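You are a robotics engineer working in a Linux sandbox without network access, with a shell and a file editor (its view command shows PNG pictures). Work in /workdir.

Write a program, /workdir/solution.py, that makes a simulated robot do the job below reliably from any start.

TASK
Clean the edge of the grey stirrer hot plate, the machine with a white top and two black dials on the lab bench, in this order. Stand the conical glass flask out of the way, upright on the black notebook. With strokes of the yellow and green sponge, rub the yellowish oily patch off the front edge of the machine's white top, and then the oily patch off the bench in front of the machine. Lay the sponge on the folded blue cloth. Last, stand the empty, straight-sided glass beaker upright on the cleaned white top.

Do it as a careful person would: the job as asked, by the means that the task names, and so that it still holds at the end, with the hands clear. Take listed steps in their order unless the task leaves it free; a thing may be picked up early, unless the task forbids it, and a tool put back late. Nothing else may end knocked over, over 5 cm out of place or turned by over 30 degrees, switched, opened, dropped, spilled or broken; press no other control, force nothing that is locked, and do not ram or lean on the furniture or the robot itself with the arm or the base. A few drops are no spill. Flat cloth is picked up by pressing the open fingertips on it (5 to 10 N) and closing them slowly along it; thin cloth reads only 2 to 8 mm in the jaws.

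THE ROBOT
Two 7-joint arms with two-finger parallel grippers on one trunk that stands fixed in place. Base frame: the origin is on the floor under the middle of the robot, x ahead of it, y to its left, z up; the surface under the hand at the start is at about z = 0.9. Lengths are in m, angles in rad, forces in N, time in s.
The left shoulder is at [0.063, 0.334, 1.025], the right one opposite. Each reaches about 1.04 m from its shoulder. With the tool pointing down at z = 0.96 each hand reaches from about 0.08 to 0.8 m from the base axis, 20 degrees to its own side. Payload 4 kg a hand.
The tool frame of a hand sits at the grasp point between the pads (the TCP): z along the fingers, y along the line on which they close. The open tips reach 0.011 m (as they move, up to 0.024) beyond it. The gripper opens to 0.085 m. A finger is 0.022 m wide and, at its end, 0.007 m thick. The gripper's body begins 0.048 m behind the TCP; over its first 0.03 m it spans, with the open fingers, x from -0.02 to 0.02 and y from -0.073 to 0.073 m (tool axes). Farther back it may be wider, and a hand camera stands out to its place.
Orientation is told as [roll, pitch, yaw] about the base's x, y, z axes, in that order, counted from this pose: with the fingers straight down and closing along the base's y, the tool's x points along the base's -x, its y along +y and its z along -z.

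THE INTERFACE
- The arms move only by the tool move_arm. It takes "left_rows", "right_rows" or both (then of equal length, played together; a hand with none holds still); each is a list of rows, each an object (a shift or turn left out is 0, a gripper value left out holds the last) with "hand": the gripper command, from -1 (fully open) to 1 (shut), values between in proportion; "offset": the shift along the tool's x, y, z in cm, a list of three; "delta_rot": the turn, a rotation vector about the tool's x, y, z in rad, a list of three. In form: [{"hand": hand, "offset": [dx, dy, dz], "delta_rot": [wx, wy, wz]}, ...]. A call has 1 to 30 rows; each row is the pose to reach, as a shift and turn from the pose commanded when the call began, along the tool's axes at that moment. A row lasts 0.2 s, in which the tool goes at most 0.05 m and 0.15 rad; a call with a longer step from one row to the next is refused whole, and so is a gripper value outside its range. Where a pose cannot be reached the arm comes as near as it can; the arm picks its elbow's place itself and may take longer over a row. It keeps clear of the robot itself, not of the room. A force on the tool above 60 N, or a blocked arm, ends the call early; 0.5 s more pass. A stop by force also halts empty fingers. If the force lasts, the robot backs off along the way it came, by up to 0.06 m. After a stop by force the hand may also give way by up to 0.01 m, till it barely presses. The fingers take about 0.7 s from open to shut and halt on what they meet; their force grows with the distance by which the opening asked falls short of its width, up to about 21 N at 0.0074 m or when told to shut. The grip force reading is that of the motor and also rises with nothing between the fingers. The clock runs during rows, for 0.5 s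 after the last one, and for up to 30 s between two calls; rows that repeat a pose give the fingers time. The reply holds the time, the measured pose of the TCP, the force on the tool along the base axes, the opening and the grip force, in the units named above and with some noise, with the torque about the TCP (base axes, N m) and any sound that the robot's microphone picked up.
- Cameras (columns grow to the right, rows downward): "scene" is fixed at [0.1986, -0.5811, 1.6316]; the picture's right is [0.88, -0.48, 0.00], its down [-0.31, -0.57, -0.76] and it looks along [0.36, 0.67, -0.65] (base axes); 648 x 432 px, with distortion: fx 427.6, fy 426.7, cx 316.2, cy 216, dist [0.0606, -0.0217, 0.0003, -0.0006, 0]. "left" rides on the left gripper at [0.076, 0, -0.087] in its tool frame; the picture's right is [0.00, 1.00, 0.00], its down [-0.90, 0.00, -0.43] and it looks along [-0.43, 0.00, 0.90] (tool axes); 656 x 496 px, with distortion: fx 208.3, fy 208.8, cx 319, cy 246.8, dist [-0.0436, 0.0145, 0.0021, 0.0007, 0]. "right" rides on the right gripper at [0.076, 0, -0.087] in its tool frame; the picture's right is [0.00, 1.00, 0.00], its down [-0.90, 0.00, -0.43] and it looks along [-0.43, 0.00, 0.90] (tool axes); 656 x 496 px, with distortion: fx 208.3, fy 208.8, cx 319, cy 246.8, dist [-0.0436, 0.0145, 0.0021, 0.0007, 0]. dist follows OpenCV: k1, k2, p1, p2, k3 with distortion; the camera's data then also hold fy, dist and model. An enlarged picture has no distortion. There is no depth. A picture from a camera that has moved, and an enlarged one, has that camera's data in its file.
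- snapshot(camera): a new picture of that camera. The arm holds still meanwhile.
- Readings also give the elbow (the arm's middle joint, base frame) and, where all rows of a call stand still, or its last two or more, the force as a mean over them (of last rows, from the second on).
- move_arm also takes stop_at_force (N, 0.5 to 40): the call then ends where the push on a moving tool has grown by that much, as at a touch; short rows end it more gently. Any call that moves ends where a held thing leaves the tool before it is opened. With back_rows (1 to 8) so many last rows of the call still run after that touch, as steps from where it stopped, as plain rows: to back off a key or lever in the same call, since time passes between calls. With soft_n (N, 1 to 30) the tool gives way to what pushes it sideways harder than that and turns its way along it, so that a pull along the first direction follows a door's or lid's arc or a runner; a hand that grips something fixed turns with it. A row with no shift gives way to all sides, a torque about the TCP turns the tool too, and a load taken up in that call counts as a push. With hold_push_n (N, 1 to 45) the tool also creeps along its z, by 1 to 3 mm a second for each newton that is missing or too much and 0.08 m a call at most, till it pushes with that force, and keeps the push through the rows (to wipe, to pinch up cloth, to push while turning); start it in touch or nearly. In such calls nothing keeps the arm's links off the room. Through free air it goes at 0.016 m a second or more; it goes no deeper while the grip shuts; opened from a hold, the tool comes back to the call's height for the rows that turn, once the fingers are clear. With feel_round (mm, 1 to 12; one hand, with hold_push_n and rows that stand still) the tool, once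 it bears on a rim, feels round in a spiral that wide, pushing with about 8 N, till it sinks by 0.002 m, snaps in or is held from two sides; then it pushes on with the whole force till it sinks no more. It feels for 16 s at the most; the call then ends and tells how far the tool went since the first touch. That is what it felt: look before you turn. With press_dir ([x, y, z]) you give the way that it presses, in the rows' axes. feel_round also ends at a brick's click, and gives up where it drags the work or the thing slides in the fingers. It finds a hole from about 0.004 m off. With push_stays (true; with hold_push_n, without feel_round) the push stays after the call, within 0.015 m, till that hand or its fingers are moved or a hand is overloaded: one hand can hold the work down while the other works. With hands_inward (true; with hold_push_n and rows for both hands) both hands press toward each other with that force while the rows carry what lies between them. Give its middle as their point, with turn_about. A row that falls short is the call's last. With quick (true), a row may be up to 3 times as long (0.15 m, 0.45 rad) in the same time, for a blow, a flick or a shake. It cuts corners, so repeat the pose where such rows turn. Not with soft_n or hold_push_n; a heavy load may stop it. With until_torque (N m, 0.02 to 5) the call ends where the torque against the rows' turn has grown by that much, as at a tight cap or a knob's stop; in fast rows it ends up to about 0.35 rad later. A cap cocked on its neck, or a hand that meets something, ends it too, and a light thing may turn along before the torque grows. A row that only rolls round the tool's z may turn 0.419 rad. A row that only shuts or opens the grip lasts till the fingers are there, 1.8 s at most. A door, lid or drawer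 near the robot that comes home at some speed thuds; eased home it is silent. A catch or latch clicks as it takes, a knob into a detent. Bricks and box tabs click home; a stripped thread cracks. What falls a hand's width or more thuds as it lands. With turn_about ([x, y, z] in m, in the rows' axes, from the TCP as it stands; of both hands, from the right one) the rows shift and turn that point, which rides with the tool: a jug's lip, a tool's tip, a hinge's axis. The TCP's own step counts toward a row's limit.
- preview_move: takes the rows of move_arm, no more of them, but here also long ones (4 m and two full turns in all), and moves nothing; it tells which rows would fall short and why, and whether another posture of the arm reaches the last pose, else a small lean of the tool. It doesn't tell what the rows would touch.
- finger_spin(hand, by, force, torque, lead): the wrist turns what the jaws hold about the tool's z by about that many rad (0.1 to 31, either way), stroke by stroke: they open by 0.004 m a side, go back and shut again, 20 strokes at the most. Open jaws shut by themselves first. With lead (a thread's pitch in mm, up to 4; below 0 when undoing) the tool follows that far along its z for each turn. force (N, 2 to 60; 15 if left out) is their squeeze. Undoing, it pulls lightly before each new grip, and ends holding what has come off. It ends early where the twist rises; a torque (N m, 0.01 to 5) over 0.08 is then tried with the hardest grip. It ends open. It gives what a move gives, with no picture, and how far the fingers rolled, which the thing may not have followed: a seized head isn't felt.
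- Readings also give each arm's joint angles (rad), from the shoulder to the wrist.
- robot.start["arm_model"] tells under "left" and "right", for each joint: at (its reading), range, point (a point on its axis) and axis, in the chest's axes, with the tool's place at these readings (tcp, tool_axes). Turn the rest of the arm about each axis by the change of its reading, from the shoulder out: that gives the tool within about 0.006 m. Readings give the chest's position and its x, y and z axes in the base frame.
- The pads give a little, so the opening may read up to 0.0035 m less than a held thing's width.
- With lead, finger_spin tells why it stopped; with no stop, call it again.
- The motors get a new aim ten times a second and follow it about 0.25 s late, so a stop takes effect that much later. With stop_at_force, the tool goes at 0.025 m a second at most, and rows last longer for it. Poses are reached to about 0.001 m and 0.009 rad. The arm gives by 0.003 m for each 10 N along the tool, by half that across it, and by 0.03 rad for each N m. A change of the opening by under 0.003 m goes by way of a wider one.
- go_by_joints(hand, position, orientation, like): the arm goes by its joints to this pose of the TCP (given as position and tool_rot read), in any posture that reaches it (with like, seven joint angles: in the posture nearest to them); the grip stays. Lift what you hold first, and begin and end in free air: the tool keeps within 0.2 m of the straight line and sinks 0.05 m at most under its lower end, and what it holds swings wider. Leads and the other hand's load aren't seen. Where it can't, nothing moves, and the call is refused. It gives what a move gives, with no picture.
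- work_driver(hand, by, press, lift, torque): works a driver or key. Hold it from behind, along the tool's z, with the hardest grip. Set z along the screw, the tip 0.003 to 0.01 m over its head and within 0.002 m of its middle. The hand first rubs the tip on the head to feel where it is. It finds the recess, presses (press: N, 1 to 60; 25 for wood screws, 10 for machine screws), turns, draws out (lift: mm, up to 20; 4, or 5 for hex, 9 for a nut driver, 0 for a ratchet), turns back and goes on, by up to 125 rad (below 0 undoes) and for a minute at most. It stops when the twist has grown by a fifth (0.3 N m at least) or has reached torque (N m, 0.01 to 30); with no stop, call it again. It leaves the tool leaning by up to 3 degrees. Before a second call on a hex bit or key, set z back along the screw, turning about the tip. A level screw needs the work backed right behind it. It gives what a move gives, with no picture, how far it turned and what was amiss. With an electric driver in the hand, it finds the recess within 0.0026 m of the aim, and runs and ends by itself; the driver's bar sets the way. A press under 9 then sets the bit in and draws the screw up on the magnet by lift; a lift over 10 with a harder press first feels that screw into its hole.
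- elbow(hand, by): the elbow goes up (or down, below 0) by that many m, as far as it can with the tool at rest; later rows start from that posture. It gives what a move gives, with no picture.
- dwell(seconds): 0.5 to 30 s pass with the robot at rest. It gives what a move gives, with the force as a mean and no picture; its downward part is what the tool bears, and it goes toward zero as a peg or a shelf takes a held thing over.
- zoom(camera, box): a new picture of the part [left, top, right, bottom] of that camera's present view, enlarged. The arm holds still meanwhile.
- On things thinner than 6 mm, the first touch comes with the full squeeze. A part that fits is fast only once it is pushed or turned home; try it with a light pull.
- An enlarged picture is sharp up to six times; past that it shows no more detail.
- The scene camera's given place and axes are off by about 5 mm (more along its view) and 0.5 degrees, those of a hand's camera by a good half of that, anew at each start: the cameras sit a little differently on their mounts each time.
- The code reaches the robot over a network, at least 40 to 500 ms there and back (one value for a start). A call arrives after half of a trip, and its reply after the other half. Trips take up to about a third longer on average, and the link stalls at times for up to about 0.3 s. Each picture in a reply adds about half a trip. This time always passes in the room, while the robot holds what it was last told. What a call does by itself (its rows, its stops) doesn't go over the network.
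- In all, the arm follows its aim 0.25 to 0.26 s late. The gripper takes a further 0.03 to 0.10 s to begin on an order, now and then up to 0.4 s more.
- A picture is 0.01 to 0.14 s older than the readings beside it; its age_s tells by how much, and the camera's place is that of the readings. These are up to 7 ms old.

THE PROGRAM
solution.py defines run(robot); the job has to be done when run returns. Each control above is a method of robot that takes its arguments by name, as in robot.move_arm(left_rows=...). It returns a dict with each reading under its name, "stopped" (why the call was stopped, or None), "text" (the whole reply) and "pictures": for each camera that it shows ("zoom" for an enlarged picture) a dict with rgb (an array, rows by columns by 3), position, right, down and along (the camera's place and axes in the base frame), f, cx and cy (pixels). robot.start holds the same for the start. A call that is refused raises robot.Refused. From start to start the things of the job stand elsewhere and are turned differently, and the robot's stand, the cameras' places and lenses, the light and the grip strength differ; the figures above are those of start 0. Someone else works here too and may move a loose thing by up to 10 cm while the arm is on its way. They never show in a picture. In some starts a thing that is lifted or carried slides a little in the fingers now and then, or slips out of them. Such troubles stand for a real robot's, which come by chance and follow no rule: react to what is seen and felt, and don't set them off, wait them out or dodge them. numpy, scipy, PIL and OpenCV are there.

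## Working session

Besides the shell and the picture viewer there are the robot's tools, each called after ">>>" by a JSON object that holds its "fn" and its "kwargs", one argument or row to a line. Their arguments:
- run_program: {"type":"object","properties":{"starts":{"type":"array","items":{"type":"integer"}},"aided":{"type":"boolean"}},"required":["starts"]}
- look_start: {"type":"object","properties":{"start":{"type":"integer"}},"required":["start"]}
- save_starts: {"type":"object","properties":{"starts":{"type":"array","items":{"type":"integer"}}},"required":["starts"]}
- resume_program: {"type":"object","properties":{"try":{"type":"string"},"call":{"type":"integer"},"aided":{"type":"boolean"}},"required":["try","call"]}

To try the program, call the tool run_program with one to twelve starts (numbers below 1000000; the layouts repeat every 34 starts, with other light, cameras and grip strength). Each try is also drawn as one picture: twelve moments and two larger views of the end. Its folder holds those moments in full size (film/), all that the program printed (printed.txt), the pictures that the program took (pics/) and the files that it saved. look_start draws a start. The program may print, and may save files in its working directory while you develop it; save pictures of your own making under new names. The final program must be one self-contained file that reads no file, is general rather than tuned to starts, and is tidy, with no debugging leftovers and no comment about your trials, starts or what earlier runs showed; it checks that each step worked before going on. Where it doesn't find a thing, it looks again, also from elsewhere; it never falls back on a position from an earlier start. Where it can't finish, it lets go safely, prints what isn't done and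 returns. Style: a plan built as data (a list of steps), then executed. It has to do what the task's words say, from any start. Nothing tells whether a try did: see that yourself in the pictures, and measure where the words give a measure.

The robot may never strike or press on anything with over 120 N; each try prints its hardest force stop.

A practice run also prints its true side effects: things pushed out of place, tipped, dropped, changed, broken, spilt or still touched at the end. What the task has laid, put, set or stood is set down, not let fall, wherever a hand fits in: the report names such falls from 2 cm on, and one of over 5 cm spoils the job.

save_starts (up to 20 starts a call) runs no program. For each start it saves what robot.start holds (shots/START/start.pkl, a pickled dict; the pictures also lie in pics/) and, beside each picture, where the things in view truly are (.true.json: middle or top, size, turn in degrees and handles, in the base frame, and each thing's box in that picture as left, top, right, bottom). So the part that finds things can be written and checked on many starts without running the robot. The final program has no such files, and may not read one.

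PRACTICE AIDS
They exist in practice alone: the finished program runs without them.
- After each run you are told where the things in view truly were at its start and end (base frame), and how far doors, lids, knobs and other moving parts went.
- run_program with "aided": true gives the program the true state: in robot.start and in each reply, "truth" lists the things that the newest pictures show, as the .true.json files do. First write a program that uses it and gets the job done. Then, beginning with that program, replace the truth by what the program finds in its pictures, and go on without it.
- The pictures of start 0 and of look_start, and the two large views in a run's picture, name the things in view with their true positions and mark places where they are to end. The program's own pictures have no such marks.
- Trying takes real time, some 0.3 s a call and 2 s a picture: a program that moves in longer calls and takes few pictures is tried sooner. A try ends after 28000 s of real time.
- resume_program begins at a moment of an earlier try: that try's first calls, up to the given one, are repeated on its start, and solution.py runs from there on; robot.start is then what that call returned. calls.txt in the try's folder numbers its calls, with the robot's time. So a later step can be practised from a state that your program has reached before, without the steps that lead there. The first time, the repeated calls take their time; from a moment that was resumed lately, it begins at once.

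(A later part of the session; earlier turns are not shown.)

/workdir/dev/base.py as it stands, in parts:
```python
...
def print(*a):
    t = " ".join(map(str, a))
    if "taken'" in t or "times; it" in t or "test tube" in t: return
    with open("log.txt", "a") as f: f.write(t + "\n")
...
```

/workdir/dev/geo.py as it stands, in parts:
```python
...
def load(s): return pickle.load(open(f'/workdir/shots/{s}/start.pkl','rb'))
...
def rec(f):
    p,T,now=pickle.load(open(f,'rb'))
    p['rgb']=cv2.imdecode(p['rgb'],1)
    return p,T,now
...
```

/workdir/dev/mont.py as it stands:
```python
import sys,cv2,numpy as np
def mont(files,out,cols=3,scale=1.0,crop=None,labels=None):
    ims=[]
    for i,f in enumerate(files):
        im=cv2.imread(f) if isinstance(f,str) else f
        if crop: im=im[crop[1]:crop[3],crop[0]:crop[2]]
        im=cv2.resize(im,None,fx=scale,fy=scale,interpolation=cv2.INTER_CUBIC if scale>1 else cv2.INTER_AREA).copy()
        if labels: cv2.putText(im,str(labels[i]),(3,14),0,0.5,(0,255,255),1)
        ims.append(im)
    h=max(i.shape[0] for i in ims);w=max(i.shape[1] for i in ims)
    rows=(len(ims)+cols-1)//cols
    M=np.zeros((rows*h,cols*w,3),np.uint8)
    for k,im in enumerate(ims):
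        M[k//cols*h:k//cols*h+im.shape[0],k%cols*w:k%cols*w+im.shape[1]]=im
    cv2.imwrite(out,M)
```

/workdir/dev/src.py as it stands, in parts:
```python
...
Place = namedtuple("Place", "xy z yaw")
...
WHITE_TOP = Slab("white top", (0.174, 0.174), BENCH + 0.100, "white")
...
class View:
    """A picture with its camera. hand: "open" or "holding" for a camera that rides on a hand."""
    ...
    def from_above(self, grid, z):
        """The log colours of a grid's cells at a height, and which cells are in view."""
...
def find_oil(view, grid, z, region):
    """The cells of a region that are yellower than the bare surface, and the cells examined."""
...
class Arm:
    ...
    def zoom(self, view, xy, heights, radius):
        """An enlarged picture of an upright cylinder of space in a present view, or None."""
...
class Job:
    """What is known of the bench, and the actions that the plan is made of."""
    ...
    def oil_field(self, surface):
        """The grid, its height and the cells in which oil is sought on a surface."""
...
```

```bash
cd /workdir; cut -c1-230 runs/008_start2/log.txt | head -150
```

```text
STEP find the things on the bench
  1 6.0 l survey 27 [0.3004, 0.3509, 1.26] [0.003, 0.352, -3.142] F [-0.6, 0.1, 0.1] w 0.0853 0.0 el [-0.09, 0.33, 1.42]  
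  2 12.1 r survey 27 [0.4097, -0.1099, 1.2804] [-0.001, 0.332, -3.14] F [-0.2, -0.1, -0.2] w 0.085 0.0 el [0.09, -0.3, 1.44]  
    > 4 find_slab [., ., ., .] white top [0.5500, -0.0300] [0.3700, 0.5200] => (0.5780 0.1180 z1.000 yaw0) score 0.82
    > 4 find_slab [., ., ., .] notebook [0.5500, -0.0300] [0.3700, 0.5200] => (0.4260 -0.2180 z0.913 yaw12) score 0.70
    > 4 find_slab [., ., ., .] blue cloth [0.5500, -0.0300] [0.3700, 0.5200] => (0.6980 -0.0940 z0.920 yaw-3) score 0.54
    > 5 measure_glass flask (0.5450 0.1050 z1.000 yaw0) => (0.5458 0.1034 z1.000 yaw0) score 0.77
    > 6 measure_glass beaker (0.3400 0.2150 z0.900 yaw0) => (0.3432 0.2150 z0.900 yaw69) score 0.77
    > 6 find_sponge 0.9000 => (0.3597 -0.0061 z0.900 yaw5) 
    > 6 find_cylinder [., ., ., .] (0.6980 -0.0940 z0.920 yaw-3) => [0.616, -0.261] score 0.51
    > 6 find_balance [., ., ., .] (0.5780 0.1180 z1.000 yaw0) => [0.518, 0.388] score 0.66
STEP stand the flask on the notebook
    > choose glass_grasp [[0.5099, 0.0709, 1.1887, 0.7361, 0.65], [0.5458, 0.1034, 1.125, 0.7361, 0.65], [0.5458, 0.1034, 1.15, 0.7361, 0.65]] room 0.1058
  7 19.0 r line_up 13 [0.5106, 0.0706, 1.1908] [-0.003, 0.653, -2.41] F [0.1, 0.1, 0.0] w 0.085 0.1 el [0.13, -0.26, 1.43]  
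    > 9 measure_glass flask (0.5458 0.1034 z1.000 yaw0) => (0.5474 0.1082 z1.000 yaw0) score 0.78
    > 9 camera_skew [0.5106, 0.0706, 1.1908, 0.7334, 0.653] => [0.0, -0.0] 
  10 21.1 r take_glass 5 [0.5223, 0.0867, 1.1672] [0.004, 0.646, -2.405] F [-0.5, -0.4, 0.3] w 0.085 0.1 el [0.15, -0.25, 1.43]  
  11 23.9 r take_glass 11 [0.5474, 0.1079, 1.1232] [-0.004, 0.651, -2.409] F [0.5, -0.5, -0.2] w 0.085 0.0 el [0.17, -0.22, 1.42]  
    > 12 rim_sag flask [0.5474, 0.1079, 1.1232, 0.735, 0.651] => -0.0030 
  13 26.0 r take_glass 3 [0.5472, 0.1077, 1.1235] [-0.004, 0.651, -2.409] F [0.4, 0.3, -0.9] w 0.0355 35.9 el [0.17, -0.23, 1.42]  
      * conical flask [0.546, 0.106, 1.1] 0 -120.0
  14 27.6 r lift_glass 5 [0.5484, 0.107, 1.1505] [-0.004, 0.651, -2.409] F [-0.3, -0.4, -0.5] w 0.0355 35.6 el [0.18, -0.23, 1.42]  
    > 15 rim_sag flask [0.5484, 0.107, 1.1505, 0.735, 0.651] => 0.0060 
    > choose glass_stand [[0.426, -0.218, 1.038, 0.3093, 0.65], [0.3799, -0.2327, 1.1017, 0.3093, 0.65]] room 0.1364
      * conical flask [0.424, -0.217, 1.102] 0 -144.0
  16 31.9 r stand_glass 17 [0.4254, -0.216, 1.1528] [0.006, 0.653, -2.829] F [0.3, 0.9, -1.1] w 0.0355 35.8 el [-0.04, -0.41, 1.43]  
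    > 18 find_slab [., .] notebook [0.426, -0.218] 0.2500 => (0.4380 -0.2060 z0.913 yaw12) score 0.46
    > 19 rim_sag flask [0.4254, -0.216, 1.1528, 0.3089, 0.653] => 0.0000 
      * conical flask [0.424, -0.221, 1.01] 0 -144.0
  20 34.7 r stand_glass 7 [0.426, -0.2206, 1.061] [0.005, 0.651, -2.829] F [-0.3, 0.2, -0.8] w 0.0355 36.2 el [-0.02, -0.39, 1.43]  
    > 22 find_slab [., .] notebook [0.426, -0.218] 0.2500 => (0.4300 -0.2140 z0.913 yaw12) score 0.66
      * conical flask [0.424, -0.22, 0.986] 1 -144.0
  23 38.3 r touch_down 14 [0.4263, -0.2201, 1.0367] [-0.009, 0.649, -2.838] F [-0.3, -0.3, -0.2] w 0.0355 36.1 el [-0.0, -0.38, 1.44] stopped in row 12 (right hand): the force on the tool changed by as much as 
  24 39.7 r release 3 [0.4263, -0.22, 1.0367] [-0.007, 0.649, -2.838] F [0.6, 0.2, -0.2] w 0.0441 0.1 el [-0.0, -0.38, 1.44]  
  25 41.3 r release 3 [0.4263, -0.22, 1.0367] [-0.007, 0.647, -2.838] F [0.5, -0.2, 0.4] w 0.0853 0.0 el [-0.0, -0.38, 1.44]  
  26 43.4 r release 7 [0.3801, -0.2351, 1.1006] [0.0, 0.647, -2.831] F [-0.8, -0.7, -0.5] w 0.0853 0.0 el [-0.08, -0.43, 1.41]  
    > 28 measure_glass flask (0.4260 -0.2180 z0.913 yaw0) => (0.4268 -0.2188 z0.913 yaw0) score 0.60
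STEP take the sponge
    > 29 find_sponge 0.9000 => (0.3613 -0.0092 z0.900 yaw4) 
    > choose sponge_grasp [[0.3136, -0.0128, 1.027, 0.0739, 0.45], [0.3613, -0.0092, 0.928, 0.0739, 0.45]] room 0.0317
  30 47.2 r take_sponge 13 [0.3132, -0.011, 1.0266] [0.002, 0.454, -3.063] F [-0.2, 0.3, -0.4] w 0.0853 0.0 el [0.12, -0.3, 1.44]  
    > 31 find_sponge 0.9000 => (0.3588 -0.0067 z0.900 yaw4) 
    > 31 camera_skew [0.3132, -0.011, 1.0266, 0.0777, 0.454] => [0.0, -0.0] 
  32 49.1 r take_sponge 5 [0.3376, -0.0095, 0.9732] [0.002, 0.443, -3.065] F [-0.5, -0.3, 0.0] w 0.0853 0.1 el [0.15, -0.27, 1.43]  
  33 51.9 r take_sponge 11 [0.3589, -0.0073, 0.9276] [-0.005, 0.454, -3.068] F [0.5, -0.5, -0.7] w 0.0853 0.1 el [0.17, -0.24, 1.42]  
  34 53.8 r take_sponge 3 [0.3584, -0.0063, 0.9315] [-0.009, 0.457, -3.077] F [-1.8, -0.9, 6.2] w 0.0327 11.6 el [0.17, -0.25, 1.42]  
      * sponge [0.36, -0.007, 0.972] None None
  35 55.8 r take_sponge 7 [0.3597, -0.0071, 0.9937] [0.003, 0.447, -3.061] F [-0.2, 0.4, -0.1] w 0.0327 9.7 el [0.15, -0.28, 1.43]  
    > 36 sponge_sits_well [0.3597, -0.0071, 0.9937, 0.0793, 0.447] => True 
STEP rub the oil off the white top
    > choose look_for_oil [[0.4352, -0.0073, 1.11, 0.7203, 0.45]] room 0.0756
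      * sponge [0.436, -0.007, 1.09] None None
  37 59.0 r look_for_oil 12 [0.4354, -0.0075, 1.1111] [0.005, 0.452, -2.423] F [0.0, 0.5, 0.1] w 0.0327 9.1 el [0.12, -0.32, 1.44]  
    > 38 sponge_sits_well [0.4354, -0.0075, 1.1111, 0.7164, 0.452] => True 
    > 39 find_oil 1.0000 <33107 cells> => [<316 cells>, <28487 cells>] 
    > choose plan_lanes [[0.515, 0.1055, 1.028, 0.0115, 0.45], [0.515, 0.1695, 1.028, 0.0115, 0.45]] room 0.0409
      * sponge [0.514, 0.104, 1.03] None None
  40 62.1 r rub 10 [0.5131, 0.1042, 1.0515] [0.004, 0.449, -3.131] F [0.0, -0.2, 0.0] w 0.0327 8.9 el [0.22, -0.16, 1.38]  
      * sponge [0.514, 0.106, 1.018] None None
  41 64.4 r touch_down 11 [0.5137, 0.1064, 1.0376] [-0.005, 0.449, -3.134] F [0.1, -0.7, 3.3] w 0.0327 9.7 el [0.22, -0.16, 1.38] stopped in row 8 (right hand): the force on the tool changed by as much as  
      * sponge [0.515, 0.109, 1.016] None None
  42 67.7 r rub 13 [0.5145, 0.1078, 1.0317] [-0.005, 0.452, -3.128] F [0.4, 2.8, 5.2] w 0.0327 11.7 el [0.23, -0.16, 1.38]  
  43 71.0 r rub 13 [0.5154, 0.1054, 1.0316] [-0.005, 0.449, -3.131] F [-0.3, 3.4, 4.9] w 0.0327 11.0 el [0.22, -0.16, 1.37]  
  44 74.2 r rub 13 [0.5149, 0.1055, 1.0315] [0.005, 0.449, -3.124] F [0.0, 1.9, 6.2] w 0.0327 11.6 el [0.22, -0.16, 1.37]  
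      * sponge [0.516, 0.104, 1.041] None None
  45 75.6 r rub 4 [0.5156, 0.1039, 1.0624] [0.005, 0.449, -3.133] F [-0.3, -0.5, 0.3] w 0.0325 8.6 el [0.22, -0.17, 1.38]  
    > choose look_for_oil [[0.4294, 0.0448, 1.11, 0.802, 0.45]] room 0.0741
      * sponge [0.429, 0.045, 1.089] None None
  46 78.7 r look_for_oil 12 [0.4287, 0.0444, 1.1101] [-0.005, 0.45, -2.342] F [0.0, -0.7, -0.4] w 0.0325 9.6 el [0.14, -0.3, 1.44]  
    > 47 sponge_sits_well [0.4287, 0.0444, 1.1101, 0.8018, 0.45] => True 
    > 48 find_oil 1.0000 <6871 cells> => [<0 cells>, <6095 cells>] 
    > choose plan_lanes [[0.515, 0.1055, 1.028, 0.0115, 0.45], [0.515, 0.1695, 1.028, 0.0115, 0.45]] room 0.0409
      * sponge [0.516, 0.105, 1.032] None None
  49 82.1 r rub 12 [0.5151, 0.1055, 1.0532] [0.009, 0.45, -3.125] F [0.5, 0.8, 0.2] w 0.0325 9.3 el [0.22, -0.16, 1.38]  
      * sponge [0.517, 0.105, 1.018] None None
  50 84.5 r touch_down 12 [0.5161, 0.1052, 1.0379] [-0.002, 0.45, -3.129] F [-0.4, -0.1, 1.7] w 0.0325 9.9 el [0.22, -0.16, 1.38] stopped in row 9 (right hand): the force on the tool changed by as much as  
      * sponge [0.514, 0.11, 1.016] None None
  51 87.8 r rub 13 [0.5132, 0.1088, 1.0324] [-0.01, 0.456, -3.128] F [-0.2, 2.4, 4.2] w 0.033 11.2 el [0.21, -0.16, 1.37]  
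      * sponge [0.516, 0.107, 1.016] None None
  52 91.0 r rub 13 [0.5155, 0.1054, 1.0314] [0.0, 0.449, -3.135] F [0.1, 3.2, 6.0] w 0.033 11.4 el [0.22, -0.15, 1.38]  
  53 94.2 r rub 13 [0.5151, 0.1055, 1.0309] [-0.002, 0.452, -3.131] F [-0.3, 3.8, 5.7] w 0.033 11.2 el [0.22, -0.15, 1.38]  
      * sponge [0.518, 0.103, 1.041] None None
  54 95.9 r rub 5 [0.5166, 0.1033, 1.0624] [0.009, 0.447, -3.129] F [0.2, 0.3, -0.1] w 0.0324 9.5 el [0.22, -0.16, 1.38]  
    > choose look_for_oil [[0.4294, 0.0448, 1.11, 0.802, 0.45]] room 0.0741
      * sponge [0.43, 0.045, 1.09] None None
  55 98.9 r look_for_oil 12 [0.4296, 0.0445, 1.1114] [0.0, 0.45, -2.339] F [-0.1, -0.2, -0.5] w 0.0324 8.8 el [0.14, -0.29, 1.44]  
    > 56 sponge_sits_well [0.4296, 0.0445, 1.1114, 0.8026, 0.45] => True 
    > 57 find_oil 1.0000 <6871 cells> => [<0 cells>, <6093 cells>] 
STEP rub the oil off the bench
    > choose look_for_oil [[0.2319, -0.0459, 1.01, 1.0405, 0.45]] room 0.1468
      * sponge [0.233, -0.045, 0.989] None None
  58 102.5 r look_for_oil 13 [0.2324, -0.0457, 1.01] [-0.002, 0.449, -2.099] F [-0.3, 0.3, 0.1] w 0.0324 8.9 el [-0.02, -0.37, 1.44]  
    > 59 sponge_sits_well [0.2324, -0.0457, 1.01, 1.0435, 0.449] => True 
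    > 60 find_oil 0.9000 <28324 cells> => [<3585 cells>, <27068 cells>] 
    > 62 measure_glass beaker (0.3432 0.2150 z0.900 yaw69) => (0.3432 0.2150 z0.900 yaw69) score 0.78
    > choose plan_lanes None None
      * sponge [0.407, -0.109, 1.259] None None
  63 108.1 r rest 20 [0.4088, -0.1087, 1.2802] [0.001, 0.33, 3.142] F [-0.5, -0.2, -0.2] w 0.0324 9.3 el [0.11, -0.32, 1.44]  
    > choose glass_grasp [[0.3343, 0.2327, 1.0445, -1.1016, 0.25], [0.3432, 0.215, 0.967, -1.1016, 0.25], [0.3432, 0.215, 0.992, -1.1016, 0.25]] room 0.0291
  64 112.6 l line_up 19 [0.3319, 0.2318, 1.0442] [0.003, 0.246, 2.042] F [-0.1, -0.6, -0.7] w 0.0853 0.0 el [0.0, 0.35, 1.44]  
    > 66 measure_glass beaker (0.3432 0.2150 z0.900 yaw69) => (0.3440 0.2142 z0.900 yaw72) score 0.86
    > 66 camera_skew [0.3319, 0.2318, 1.0442, -1.1003, 0.246] => [0.0018, 0.0009] 
  67 114.6 l take_glass 5 [0.3382, 0.2263, 1.0203] [-0.005, 0.251, 2.039] F [-0.4, 0.0, -0.3] w 0.0853 0.0 el [0.02, 0.35, 1.44]  
  68 117.7 l take_glass 12 [0.3417, 0.2135, 0.9662] [0.004, 0.251, 2.039] F [-1.5, 0.3, 0.4] w 0.0853 0.1 el [0.06, 0.34, 1.45]  
    > 69 rim_sag beaker [0.3417, 0.2135, 0.9662, -1.1036, 0.251] => 0.0030 
  70 119.5 l take_glass 3 [0.3419, 0.2136, 0.9666] [0.002, 0.251, 2.039] F [0.5, 0.3, 1.5] w 0.0679 35.6 el [0.06, 0.34, 1.45]  
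      * lab beaker [0.342, 0.216, 1.011] 0 -110.0
  71 122.0 l lift_glass 9 [0.3423, 0.2128, 1.0301] [0.002, 0.251, 2.039] F [0.1, 0.0, -1.2] w 0.0679 35.7 el [0.02, 0.35, 1.44]  
    > 72 rim_sag beaker [0.3423, 0.2128, 1.0301, -1.1031, 0.251] => 0.0030 
      * lab beaker [0.342, 0.218, 1.073] 0 -110.0
  73 124.7 l lift_glass 9 [0.3417, 0.2148, 1.0922] [0.002, 0.251, 2.039] F [0.2, 0.7, -0.8] w 0.0679 35.4 el [0.0, 0.35, 1.44]  
    > 74 rim_sag beaker [0.3417, 0.2148, 1.0922, -1.1031, 0.251] => 0.0000 
      * lab beaker [0.333, 0.32, 1.073] 0 -93.0
  75 127.3 l hold_beaker_aside 9 [0.3339, 0.3175, 1.0927] [-0.002, 0.251, 2.34] F [0.4, 1.1, -1.2] w 0.0679 35.0 el [-0.03, 0.35, 1.43]  
    > choose plan_lanes None None
SETBACK
STEP free the left hand
      * lab beaker [0.343, 0.216, 1.113] 0 -110.0
  76 130.3 l put_back 11 [0.3435, 0.2127, 1.132] [0.003, 0.253, 2.046] F [0.8, 0.1, -0.5] w 0.0679 36.0 el [0.0, 0.35, 1.44]  
      * lab beaker [0.344, 0.217, 1.053] 0 -110.0
  77 135.7 l touch_down 24 [0.3439, 0.2142, 1.0722] [-0.003, 0.246, 2.044] F [0.8, 0.0, -1.0] w 0.0679 36.0 el [0.01, 0.35, 1.44]  
      * lab beaker [0.343, 0.215, 0.994] 1 -110.0
  78 141.1 l touch_down 24 [0.3429, 0.2124, 1.0127] [-0.003, 0.258, 2.043] F [-0.2, -0.7, -1.3] w 0.0679 35.9 el [0.03, 0.34, 1.44]  
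      * lab beaker [0.343, 0.216, 0.948] 0 -110.0
  79 145.8 l touch_down 23 [0.3436, 0.2124, 0.9667] [0.004, 0.253, 2.045] F [0.1, -0.4, 0.9] w 0.0679 36.1 el [0.05, 0.33, 1.45] stopped in row 20 (left hand): the force on the tool changed by as much as  
  80 147.2 l release 3 [0.3436, 0.2124, 0.9667] [0.004, 0.253, 2.045] F [0.0, 0.4, 0.2] w 0.0763 0.1 el [0.05, 0.33, 1.45]  
  81 148.6 l release 3 [0.3436, 0.2124, 0.9667] [0.004, 0.253, 2.045] F [0.4, -0.1, -0.1] w 0.0851 0.2 el [0.05, 0.33, 1.45]  
  82 150.7 l release 7 [0.3343, 0.2297, 1.045] [0.002, 0.253, 2.045] F [0.1, 0.5, 0.0] w 0.0851 0.0 el [0.0, 0.35, 1.44]  
STEP free the right hand
      * sponge [0.362, -0.006, 1.3] None None
  83 153.5 r put_back 11 [0.3608, -0.0065, 1.3209] [-0.002, 0.445, -3.072] F [0.5, -0.6, 0.1] w 0.0324 9.2 el [0.14, -0.27, 1.43]  
      * sponge [0.361, -0.007, 1.231] None None
  84 159.5 r touch_down 27 [0.3596, -0.0067, 1.2527] [0.0, 0.454, -3.07] F [0.0, -1.0, 0.1] w 0.0324 9.2 el [0.11, -0.3, 1.44]  
      * sponge [0.361, -0.007, 1.164] None None
  85 165.5 r touch_down 27 [0.3602, -0.0069, 1.1853] [0.001, 0.44, -3.07] F [-0.1, 0.2, 0.0] w 0.0324 9.5 el [0.11, -0.3, 1.44]  
      * sponge [0.361, -0.007, 1.097] None None
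  86 171.6 r touch_down 27 [0.3601, -0.0068, 1.1183] [0.005, 0.449, -3.068] F [0.5, 0.3, 0.6] w 0.0324 9.3 el [0.11, -0.3, 1.44]  
      * sponge [0.363, -0.006, 1.03] None None
  87 177.6 r touch_down 27 [0.3619, -0.0065, 1.0519] [-0.005, 0.441, -3.074] F [0.8, -0.3, -0.1] w 0.0324 9.2 el [0.12, -0.29, 1.44]  
      * sponge [0.362, -0.006, 0.962] None None
  88 183.6 r touch_down 27 [0.3604, -0.0066, 0.9836] [0.005, 0.449, -3.069] F [-0.1, -1.4, 0.2] w 0.0324 8.8 el [0.14, -0.27, 1.43]  
      * sponge [0.362, -0.006, 0.918] None None
  89 188.4 r touch_down 27 [0.3606, -0.0056, 0.9372] [0.002, 0.441, -3.07] F [-0.7, -0.6, 1.3] w 0.0324 10.1 el [0.17, -0.25, 1.42] stopped in row 21 (right hand): the force on the tool changed by as much as 
  90 189.7 r touch_down 9 [0.3603, -0.0058, 0.9349] [-0.009, 0.443, -3.075] F [-0.7, 0.3, 3.8] w 0.0324 10.5 el [0.17, -0.25, 1.42] stopped in row 4 (right hand): the force on the tool changed by as much as  
  91 191.1 r release 3 [0.3602, -0.0058, 0.9346] [-0.009, 0.443, -3.075] F [0.7, 0.5, 1.2] w 0.0425 6.6 el [0.17, -0.25, 1.42]  
  92 192.8 r release 3 [0.3601, -0.0058, 0.9346] [-0.009, 0.443, -3.075] F [0.0, 0.9, 0.2] w 0.0851 0.1 el [0.17, -0.25, 1.42]  
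  93 194.8 r release 7 [0.3263, -0.0095, 1.0062] [0.002, 0.442, -3.072] F [-0.3, 0.2, -1.0] w 0.0851 0.0 el [0.12, -0.28, 1.44]  
STEP rub the oil off the bench
    > 94 find_sponge 0.9000 => (0.3611 -0.0054 z0.900 yaw4) 
    > choose sponge_grasp [[0.3133, -0.0088, 1.027, 0.0713, 0.45], [0.3611, -0.0054, 0.928, 0.0713, 0.45]] room 0.0304
```

View /workdir/runs/008_start2/film.png

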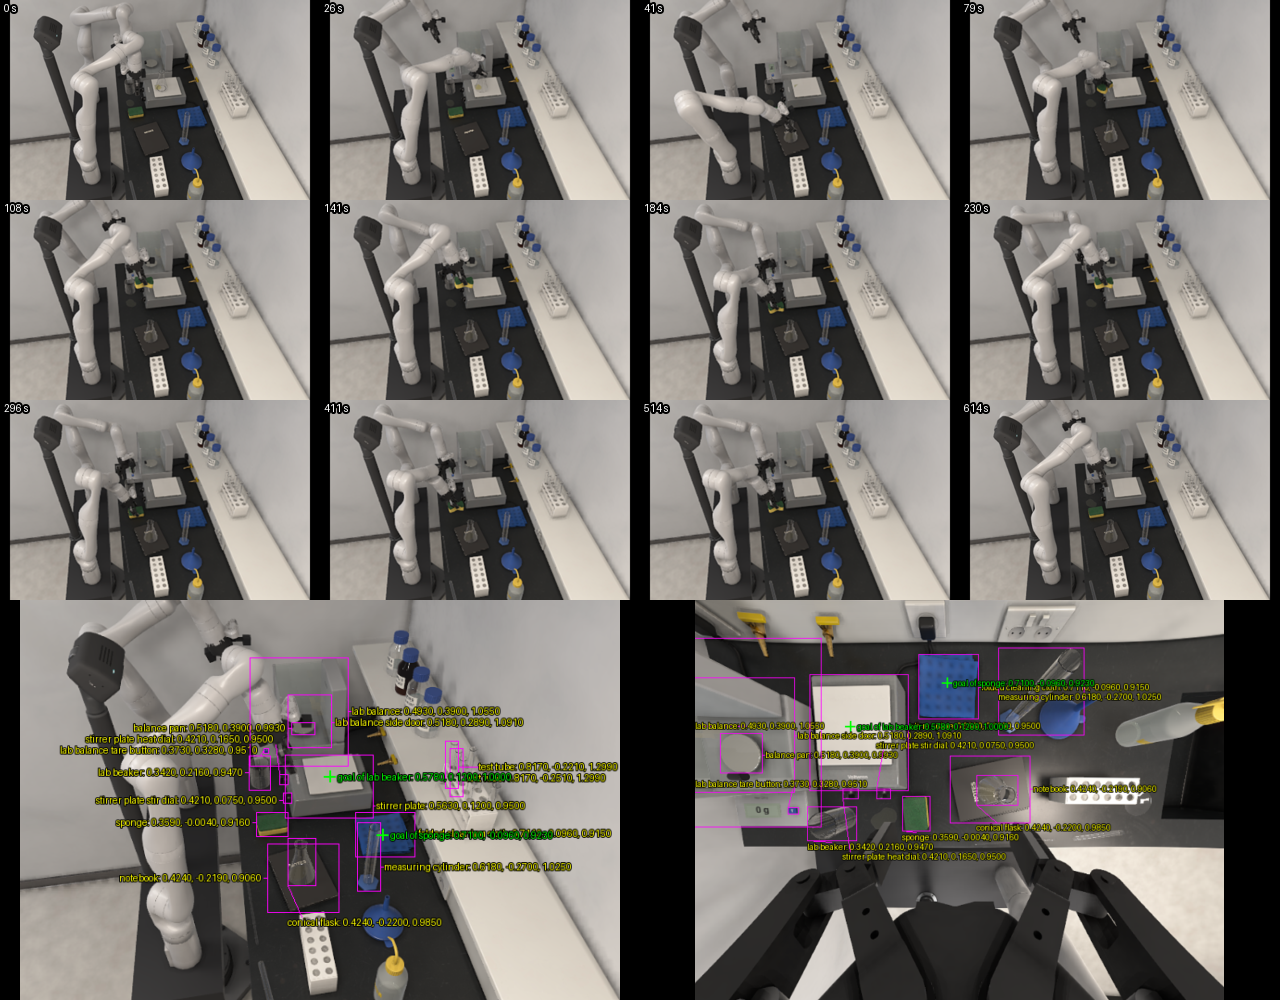

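```bash
cd /workdir/dev; cat > oilv.py <<'E'
import sys,re,glob
from geo import rec,recs
from src import *
from mont import mont
def top_of(run):
    for l in open(f'/workdir/runs/{run}/log.txt'):
        m=re.search(r'find_slab.*white top.*=> \(([-\d.]+) ([-\d.]+) z[\d.]+ yaw([-\d]+)',l)
        if m: return Place(np.array([float(m[1]),float(m[2])]),1.0,np.radians(float(m[3])))
def frames(run):
    j=Job.__new__(Job);j.places={WHITE_TOP:top_of(run)}
    for l in open(f'/workdir/runs/{run}/log.txt'):
        m=re.search(r'> (\d+) find_oil ([\d.]+)',l)
        if m:
            f=glob.glob(f'/workdir/runs/{run}/x_{int(m[1]):03d}_*zoom.pkl')[0]
            yield int(m[1]),View(rec(f)[0],'holding'),j.oil_field('white top' if float(m[2])>0.95 else 'bench')
def draw(v,grid,z,region):
    tone,seen=v.from_above(grid,z)
    im=np.clip(np.exp(tone)-15,0,255).astype(np.uint8)[...,::-1].copy()
    oil,ex=find_oil(v,grid,z,region)
    for m,c in((ex,(255,128,0)),(oil,(0,0,255))):
        cs,_=cv2.findContours(m.astype(np.uint8),cv2.RETR_LIST,cv2.CHAIN_APPROX_NONE);cv2.drawContours(im,cs,-1,c,1)
    return im[::-1,::-1].copy()
if __name__=='__main__':
    ims=[];lab=[]
    for run in sys.argv[2:]:
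        for k,(n,v,(grid,z,region)) in enumerate(frames(run)):
            if k>=int(sys.argv[1]): break
            ims+= [draw(v,grid,z,region)];lab+=[f'{run} {n}']
    mont(ims,'m1.png',4,1.0,labels=lab)
E
python3 oilv.py 6 008_start2 008_start3; cd ..; grep -n -B12 -A3 SETBACK runs/008_start3/log.txt | cut -c1-220 | head -70
```

```text
30-  20 43.5 r stand_glass 7 [0.4701, -0.2039, 1.0629] [0.002, 0.648, -2.838] F [-0.9, -0.6, -1.2] w 0.0359 27.0 el [0.02, -0.35, 1.44]  
31-    > 22 find_slab [., .] notebook [0.47, -0.206] 0.2500 => (0.4700 -0.2100 z0.913 yaw90) score 0.63
32-      * conical flask [0.469, -0.206, 0.986] 1 119.0
33-  23 48.3 r touch_down 15 [0.4719, -0.2048, 1.0377] [0.0, 0.648, -2.838] F [-0.6, 0.0, -0.1] w 0.0359 27.6 el [0.04, -0.35, 1.44] stopped in row 12 (right hand): the force on the tool changed by as much as 
34-  24 50.0 r release 3 [0.4718, -0.2048, 1.0377] [0.0, 0.65, -2.838] F [-1.3, -0.2, 0.4] w 0.0444 0.1 el [0.04, -0.35, 1.44]  
35-  25 52.0 r release 3 [0.4718, -0.2048, 1.0377] [0.0, 0.65, -2.838] F [0.0, 0.2, -0.6] w 0.0851 0.0 el [0.04, -0.35, 1.44]  
36-  26 54.3 r release 7 [0.424, -0.2196, 1.1012] [0.0, 0.65, -2.838] F [0.6, -0.2, 0.6] w 0.0851 0.0 el [-0.04, -0.38, 1.43]  
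37-    > 28 measure_glass flask (0.4700 -0.2060 z0.913 yaw0) => (0.4716 -0.2084 z0.913 yaw0) score 0.61
38-STEP take the sponge
39-    > 29 find_sponge 0.9000 => (0.5586 -0.0068 z0.900 yaw-38) 
40-    > choose sponge_grasp [[0.5897, -0.0431, 1.027, 2.2775, 0.45], [0.5586, -0.0068, 0.928, 2.2775, 0.45]] room 0.0325
41-  30 61.3 r take_sponge 21 [0.587, -0.0462, 1.1013] [-0.002, 0.457, -0.913] F [-0.5, 0.1, 0.1] w 0.0851 0.1 el [0.39, -0.24, 1.27]  ['right hand out of reach, approached as far as the arm can: row 17 (row 17: joint 6 
42:SETBACK
43-STEP free the left hand
44-STEP free the right hand
45-STEP take the sponge
--
181-      * sponge [0.604, -0.093, 1.087] None None
182-  116 238.7 r lay_sponge 7 [0.6042, -0.0926, 1.1075] [0.002, 0.447, -2.85] F [-0.7, 0.1, 0.1] w 0.0324 9.5 el [0.19, -0.27, 1.42]  
183-    > choose lay_sponge [[0.6024, -0.0935, 1.107, 0.2941, 0.45], [0.746, -0.05, 0.977, 0.2941, 0.45]] room 0.0364
184-  117 240.7 r lay_sponge 5 [0.6022, -0.0938, 1.108] [-0.002, 0.454, -2.841] F [0.3, 0.3, 0.7] w 0.0324 9.9 el [0.19, -0.27, 1.42]  
185-    > 118 sponge_sits_well [0.6022, -0.0938, 1.108, 0.3015, 0.454] => True 
186-    > 118 find_slab [.] blue cloth [0.746, -0.05] 0.2500 => (0.7500 -0.0500 z0.920 yaw3) score 0.41
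187-      * sponge [0.745, -0.051, 0.957] None None
188-  119 244.6 r lay_sponge 11 [0.7449, -0.051, 0.9777] [-0.002, 0.452, -2.85] F [0.5, 0.7, -0.5] w 0.0324 9.1 el [0.33, -0.21, 1.32]  
189-    > 121 find_slab [., .] blue cloth [0.75, -0.05] 0.2500 => None score 0.14
190-    > 123 find_slab [., .] blue cloth [0.5500, -0.0300] [0.3700, 0.5200] => (0.7460 -0.0500 z0.920 yaw3) score 0.34
191-      * sponge [0.604, -0.094, 1.086] None None
192-  124 249.8 r lay_sponge 7 [0.6041, -0.0934, 1.1064] [0.001, 0.445, -2.848] F [-0.5, 0.7, 0.1] w 0.0324 9.4 el [0.19, -0.27, 1.42]  
193:SETBACK
194-STEP free the left hand
195-STEP free the right hand
196-      * sponge [0.557, -0.007, 1.124] None None
--
263-      * sponge [0.604, -0.093, 1.087] None None
264-  173 345.6 r lay_sponge 7 [0.6024, -0.0936, 1.1069] [0.0, 0.447, -2.848] F [-0.4, 0.0, 0.2] w 0.0321 9.7 el [0.2, -0.28, 1.42]  
265-    > choose lay_sponge [[0.6024, -0.0935, 1.107, 0.2941, 0.45], [0.746, -0.05, 0.977, 0.2941, 0.45]] room 0.0364
266-  174 347.5 r lay_sponge 5 [0.6027, -0.0935, 1.1065] [0.0, 0.447, -2.848] F [-0.1, 0.4, 0.0] w 0.0321 9.6 el [0.2, -0.28, 1.42]  
267-    > 175 sponge_sits_well [0.6027, -0.0935, 1.1065, 0.2936, 0.447] => True 
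268-    > 175 find_slab [.] blue cloth [0.746, -0.05] 0.2500 => (0.7540 -0.0500 z0.920 yaw9) score 0.41
269-      * sponge [0.749, -0.049, 0.957] None None
270-  176 351.3 r lay_sponge 11 [0.7476, -0.0491, 0.9778] [-0.002, 0.452, -2.849] F [-0.4, 0.5, 0.1] w 0.0321 9.5 el [0.34, -0.23, 1.32]  
271-    > 178 find_slab [., .] blue cloth [0.754, -0.05] 0.2500 => None score 0.14
272-    > 180 find_slab [., .] blue cloth [0.5500, -0.0300] [0.3700, 0.5200] => (0.7460 -0.0500 z0.920 yaw6) score 0.34
273-      * sponge [0.601, -0.092, 1.086] None None
274-  181 356.6 r lay_sponge 7 [0.5994, -0.0928, 1.1064] [0.0, 0.451, -2.849] F [-0.3, -0.6, -0.5] w 0.0321 9.9 el [0.2, -0.29, 1.42]  
275:SETBACK
276-STEP free the left hand
277-STEP free the right hand
278-      * sponge [0.56, -0.013, 1.125] None None
--
346-      * sponge [0.603, -0.092, 1.087] None None
347-  230 452.8 r lay_sponge 7 [0.6039, -0.0919, 1.1077] [-0.002, 0.449, -2.847] F [0.1, 0.2, -1.5] w 0.0319 10.2 el [0.2, -0.29, 1.42]  
348-    > choose lay_sponge [[0.6024, -0.0935, 1.107, 0.2941, 0.45], [0.746, -0.05, 0.977, 0.2941, 0.45]] room 0.0364
349-  231 454.8 r lay_sponge 5 [0.6031, -0.094, 1.1071] [-0.002, 0.449, -2.847] F [0.0, 0.1, -0.2] w 0.0319 10.0 el [0.2, -0.29, 1.42]  
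350-    > 232 sponge_sits_well [0.6031, -0.094, 1.1071, 0.2955, 0.449] => True 
351-    > 232 find_slab [.] blue cloth [0.746, -0.05] 0.2500 => (0.7540 -0.0500 z0.920 yaw6) score 0.46
352-      * sponge [0.745, -0.051, 0.956] None None
353-  233 458.6 r lay_sponge 11 [0.7453, -0.051, 0.9774] [-0.002, 0.449, -2.847] F [-0.7, 0.4, 0.1] w 0.0319 9.9 el [0.34, -0.23, 1.32]  
354-    > 235 find_slab [., .] blue cloth [0.754, -0.05] 0.2500 => None score 0.14
355-    > 237 find_slab [., .] blue cloth [0.5500, -0.0300] [0.3700, 0.5200] => (0.7460 -0.0500 z0.920 yaw3) score 0.35
356-      * sponge [0.601, -0.093, 1.086] None None
357-  238 463.8 r lay_sponge 7 [0.6016, -0.0935, 1.1068] [0.002, 0.452, -2.854] F [-0.7, -0.2, 0.3] w 0.0319 9.9 el [0.2, -0.28, 1.42]  
358:SETBACK
359-STEP free the left hand
360-STEP free the right hand
361-      * sponge [0.559, -0.015, 1.123] None None
--
427-      * sponge [0.601, -0.094, 1.087] None None
428-  287 558.9 r lay_sponge 7 [0.6021, -0.094, 1.1079] [0.001, 0.45, -2.854] F [-0.4, 0.7, -0.4] w 0.0326 9.5 el [0.2, -0.29, 1.42]  
```

View /workdir/dev/m1.png

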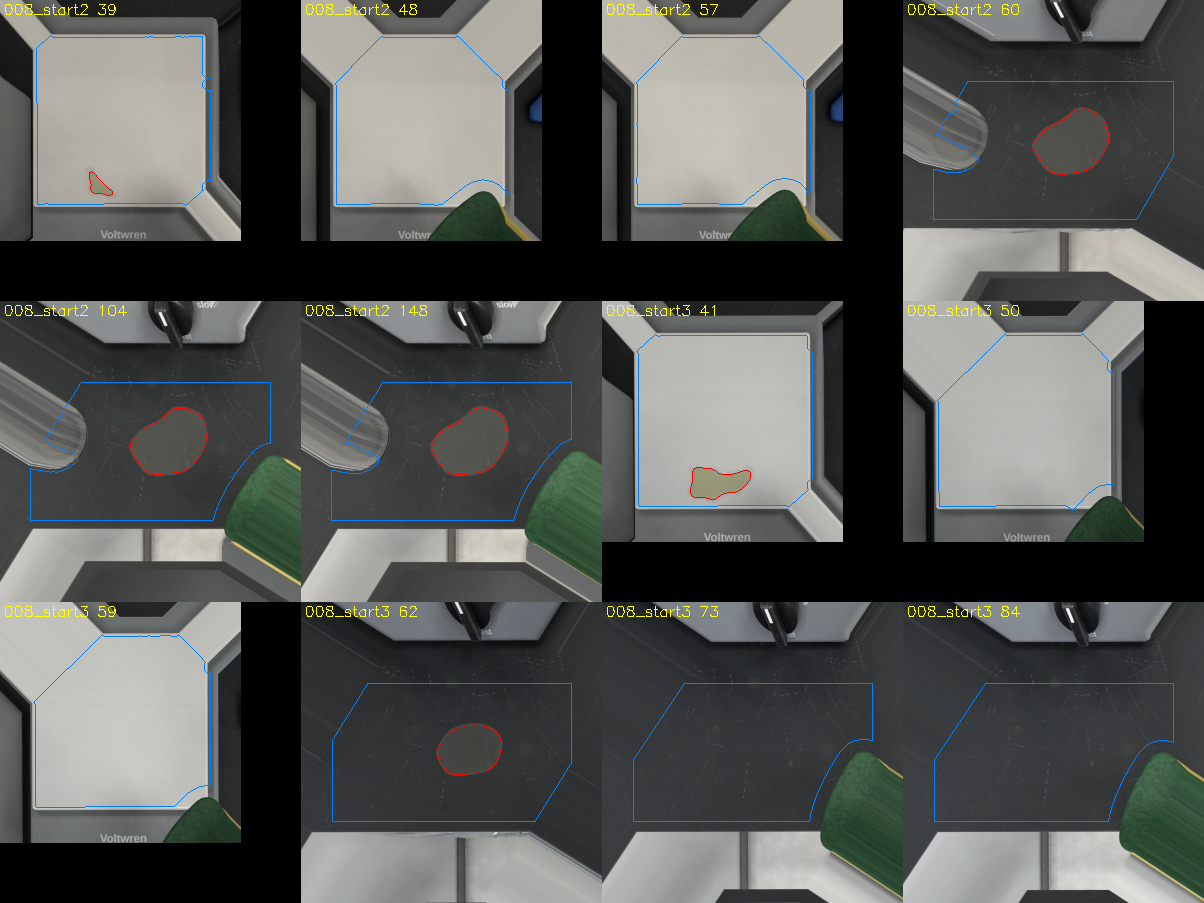

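```bash
cd /workdir/dev; ls ../runs/008_start2 | head -30; python3 - <<'E'
from geo import *
from mont import mont
import glob
fs=[glob.glob(f'/workdir/runs/008_start{s}/x_{n:03d}_*zoom.pkl')[0] for s,n in((2,9),(2,28),(2,39),(3,9),(3,28),(3,41))]
ims=[rec(f)[0]['rgb'][...,::-1] for f in fs]
print([i.shape for i in ims])
mont(ims,'m1.png',3,0.65)
import pickle
st=load(2);m=st['arm_model']['right']
print({k:(v if k!='joints' else [j['range'] for j in v]) for k,v in m.items()} if isinstance(m,dict) else m)
E
```

```text
calls.txt
film
film.png
log.txt
pics
printed.txt
solution.py
x_000_start_left.pkl
x_000_start_right.pkl
x_000_start_scene.pkl
x_003_survey_left.pkl
x_004_survey_right.pkl
x_005_examine_right_zoom.pkl
x_006_examine_left_zoom.pkl
x_008_line_up_right.pkl
x_009_examine_right_zoom.pkl
x_012_take_glass_right.pkl
x_015_held_sag_right.pkl
x_017_still_there_right.pkl
x_018_still_there_scene.pkl
x_019_held_sag_right.pkl
x_021_still_there_right.pkl
x_022_still_there_scene.pkl
x_027_stand_glass_right.pkl
x_028_examine_right_zoom.pkl
x_029_take_sponge_right.pkl
x_031_take_sponge_right.pkl
x_036_look_with_sponge_right.pkl
x_038_look_with_sponge_right.pkl
x_039_look_for_oil_right_zoom.pkl
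[(502, 656, 3), (502, 656, 3), (502, 656, 3), (502, 656, 3), (502, 656, 3), (502, 656, 3)]
{'at': [0.63513, 0.21223, -0.05515, 1.1212, 0.01344, 1.80868, 2.4569], 'range': [[-3.05433, 3.05433], [-2.19911, 2.19911], [-3.05433, 3.05433], [0.03491, 2.53073], [-3.05433, 3.05433], [-2.04204, 2.04204], [-3.05433, 3.05433]], 'point': [[0.06, -0.33, -0.1284], [0.0632, -0.3343, 0.0], [0.1026, -0.3132, 0.2057], [0.1343, -0.282, 0.4114], [0.2869, -0.1487, 0.4605], [0.3664, -0.0833, 0.4855], [0.3665, -0.0834, 0.318]], 'axis': [[0.0, 0.0, 1.0], [-0.5933, 0.805, 0.0], [-0.1696, -0.125, -0.9776], [-0.6358, 0.7717, 0.0116], [-0.7518, -0.6159, -0.2354], [-0.6334, 0.7738, -0.0014], [-0.0008, 0.0012, 1.0]], 'slides': [False, False, False, False, False, False, False], 'tcp': [0.3666, -0.0835, 0.176], 'tool_axes': [[-1.0, -0.0013, -0.0008], [-0.0013, 1.0, -0.0012], [0.0008, -0.0012, -1.0]]}
```

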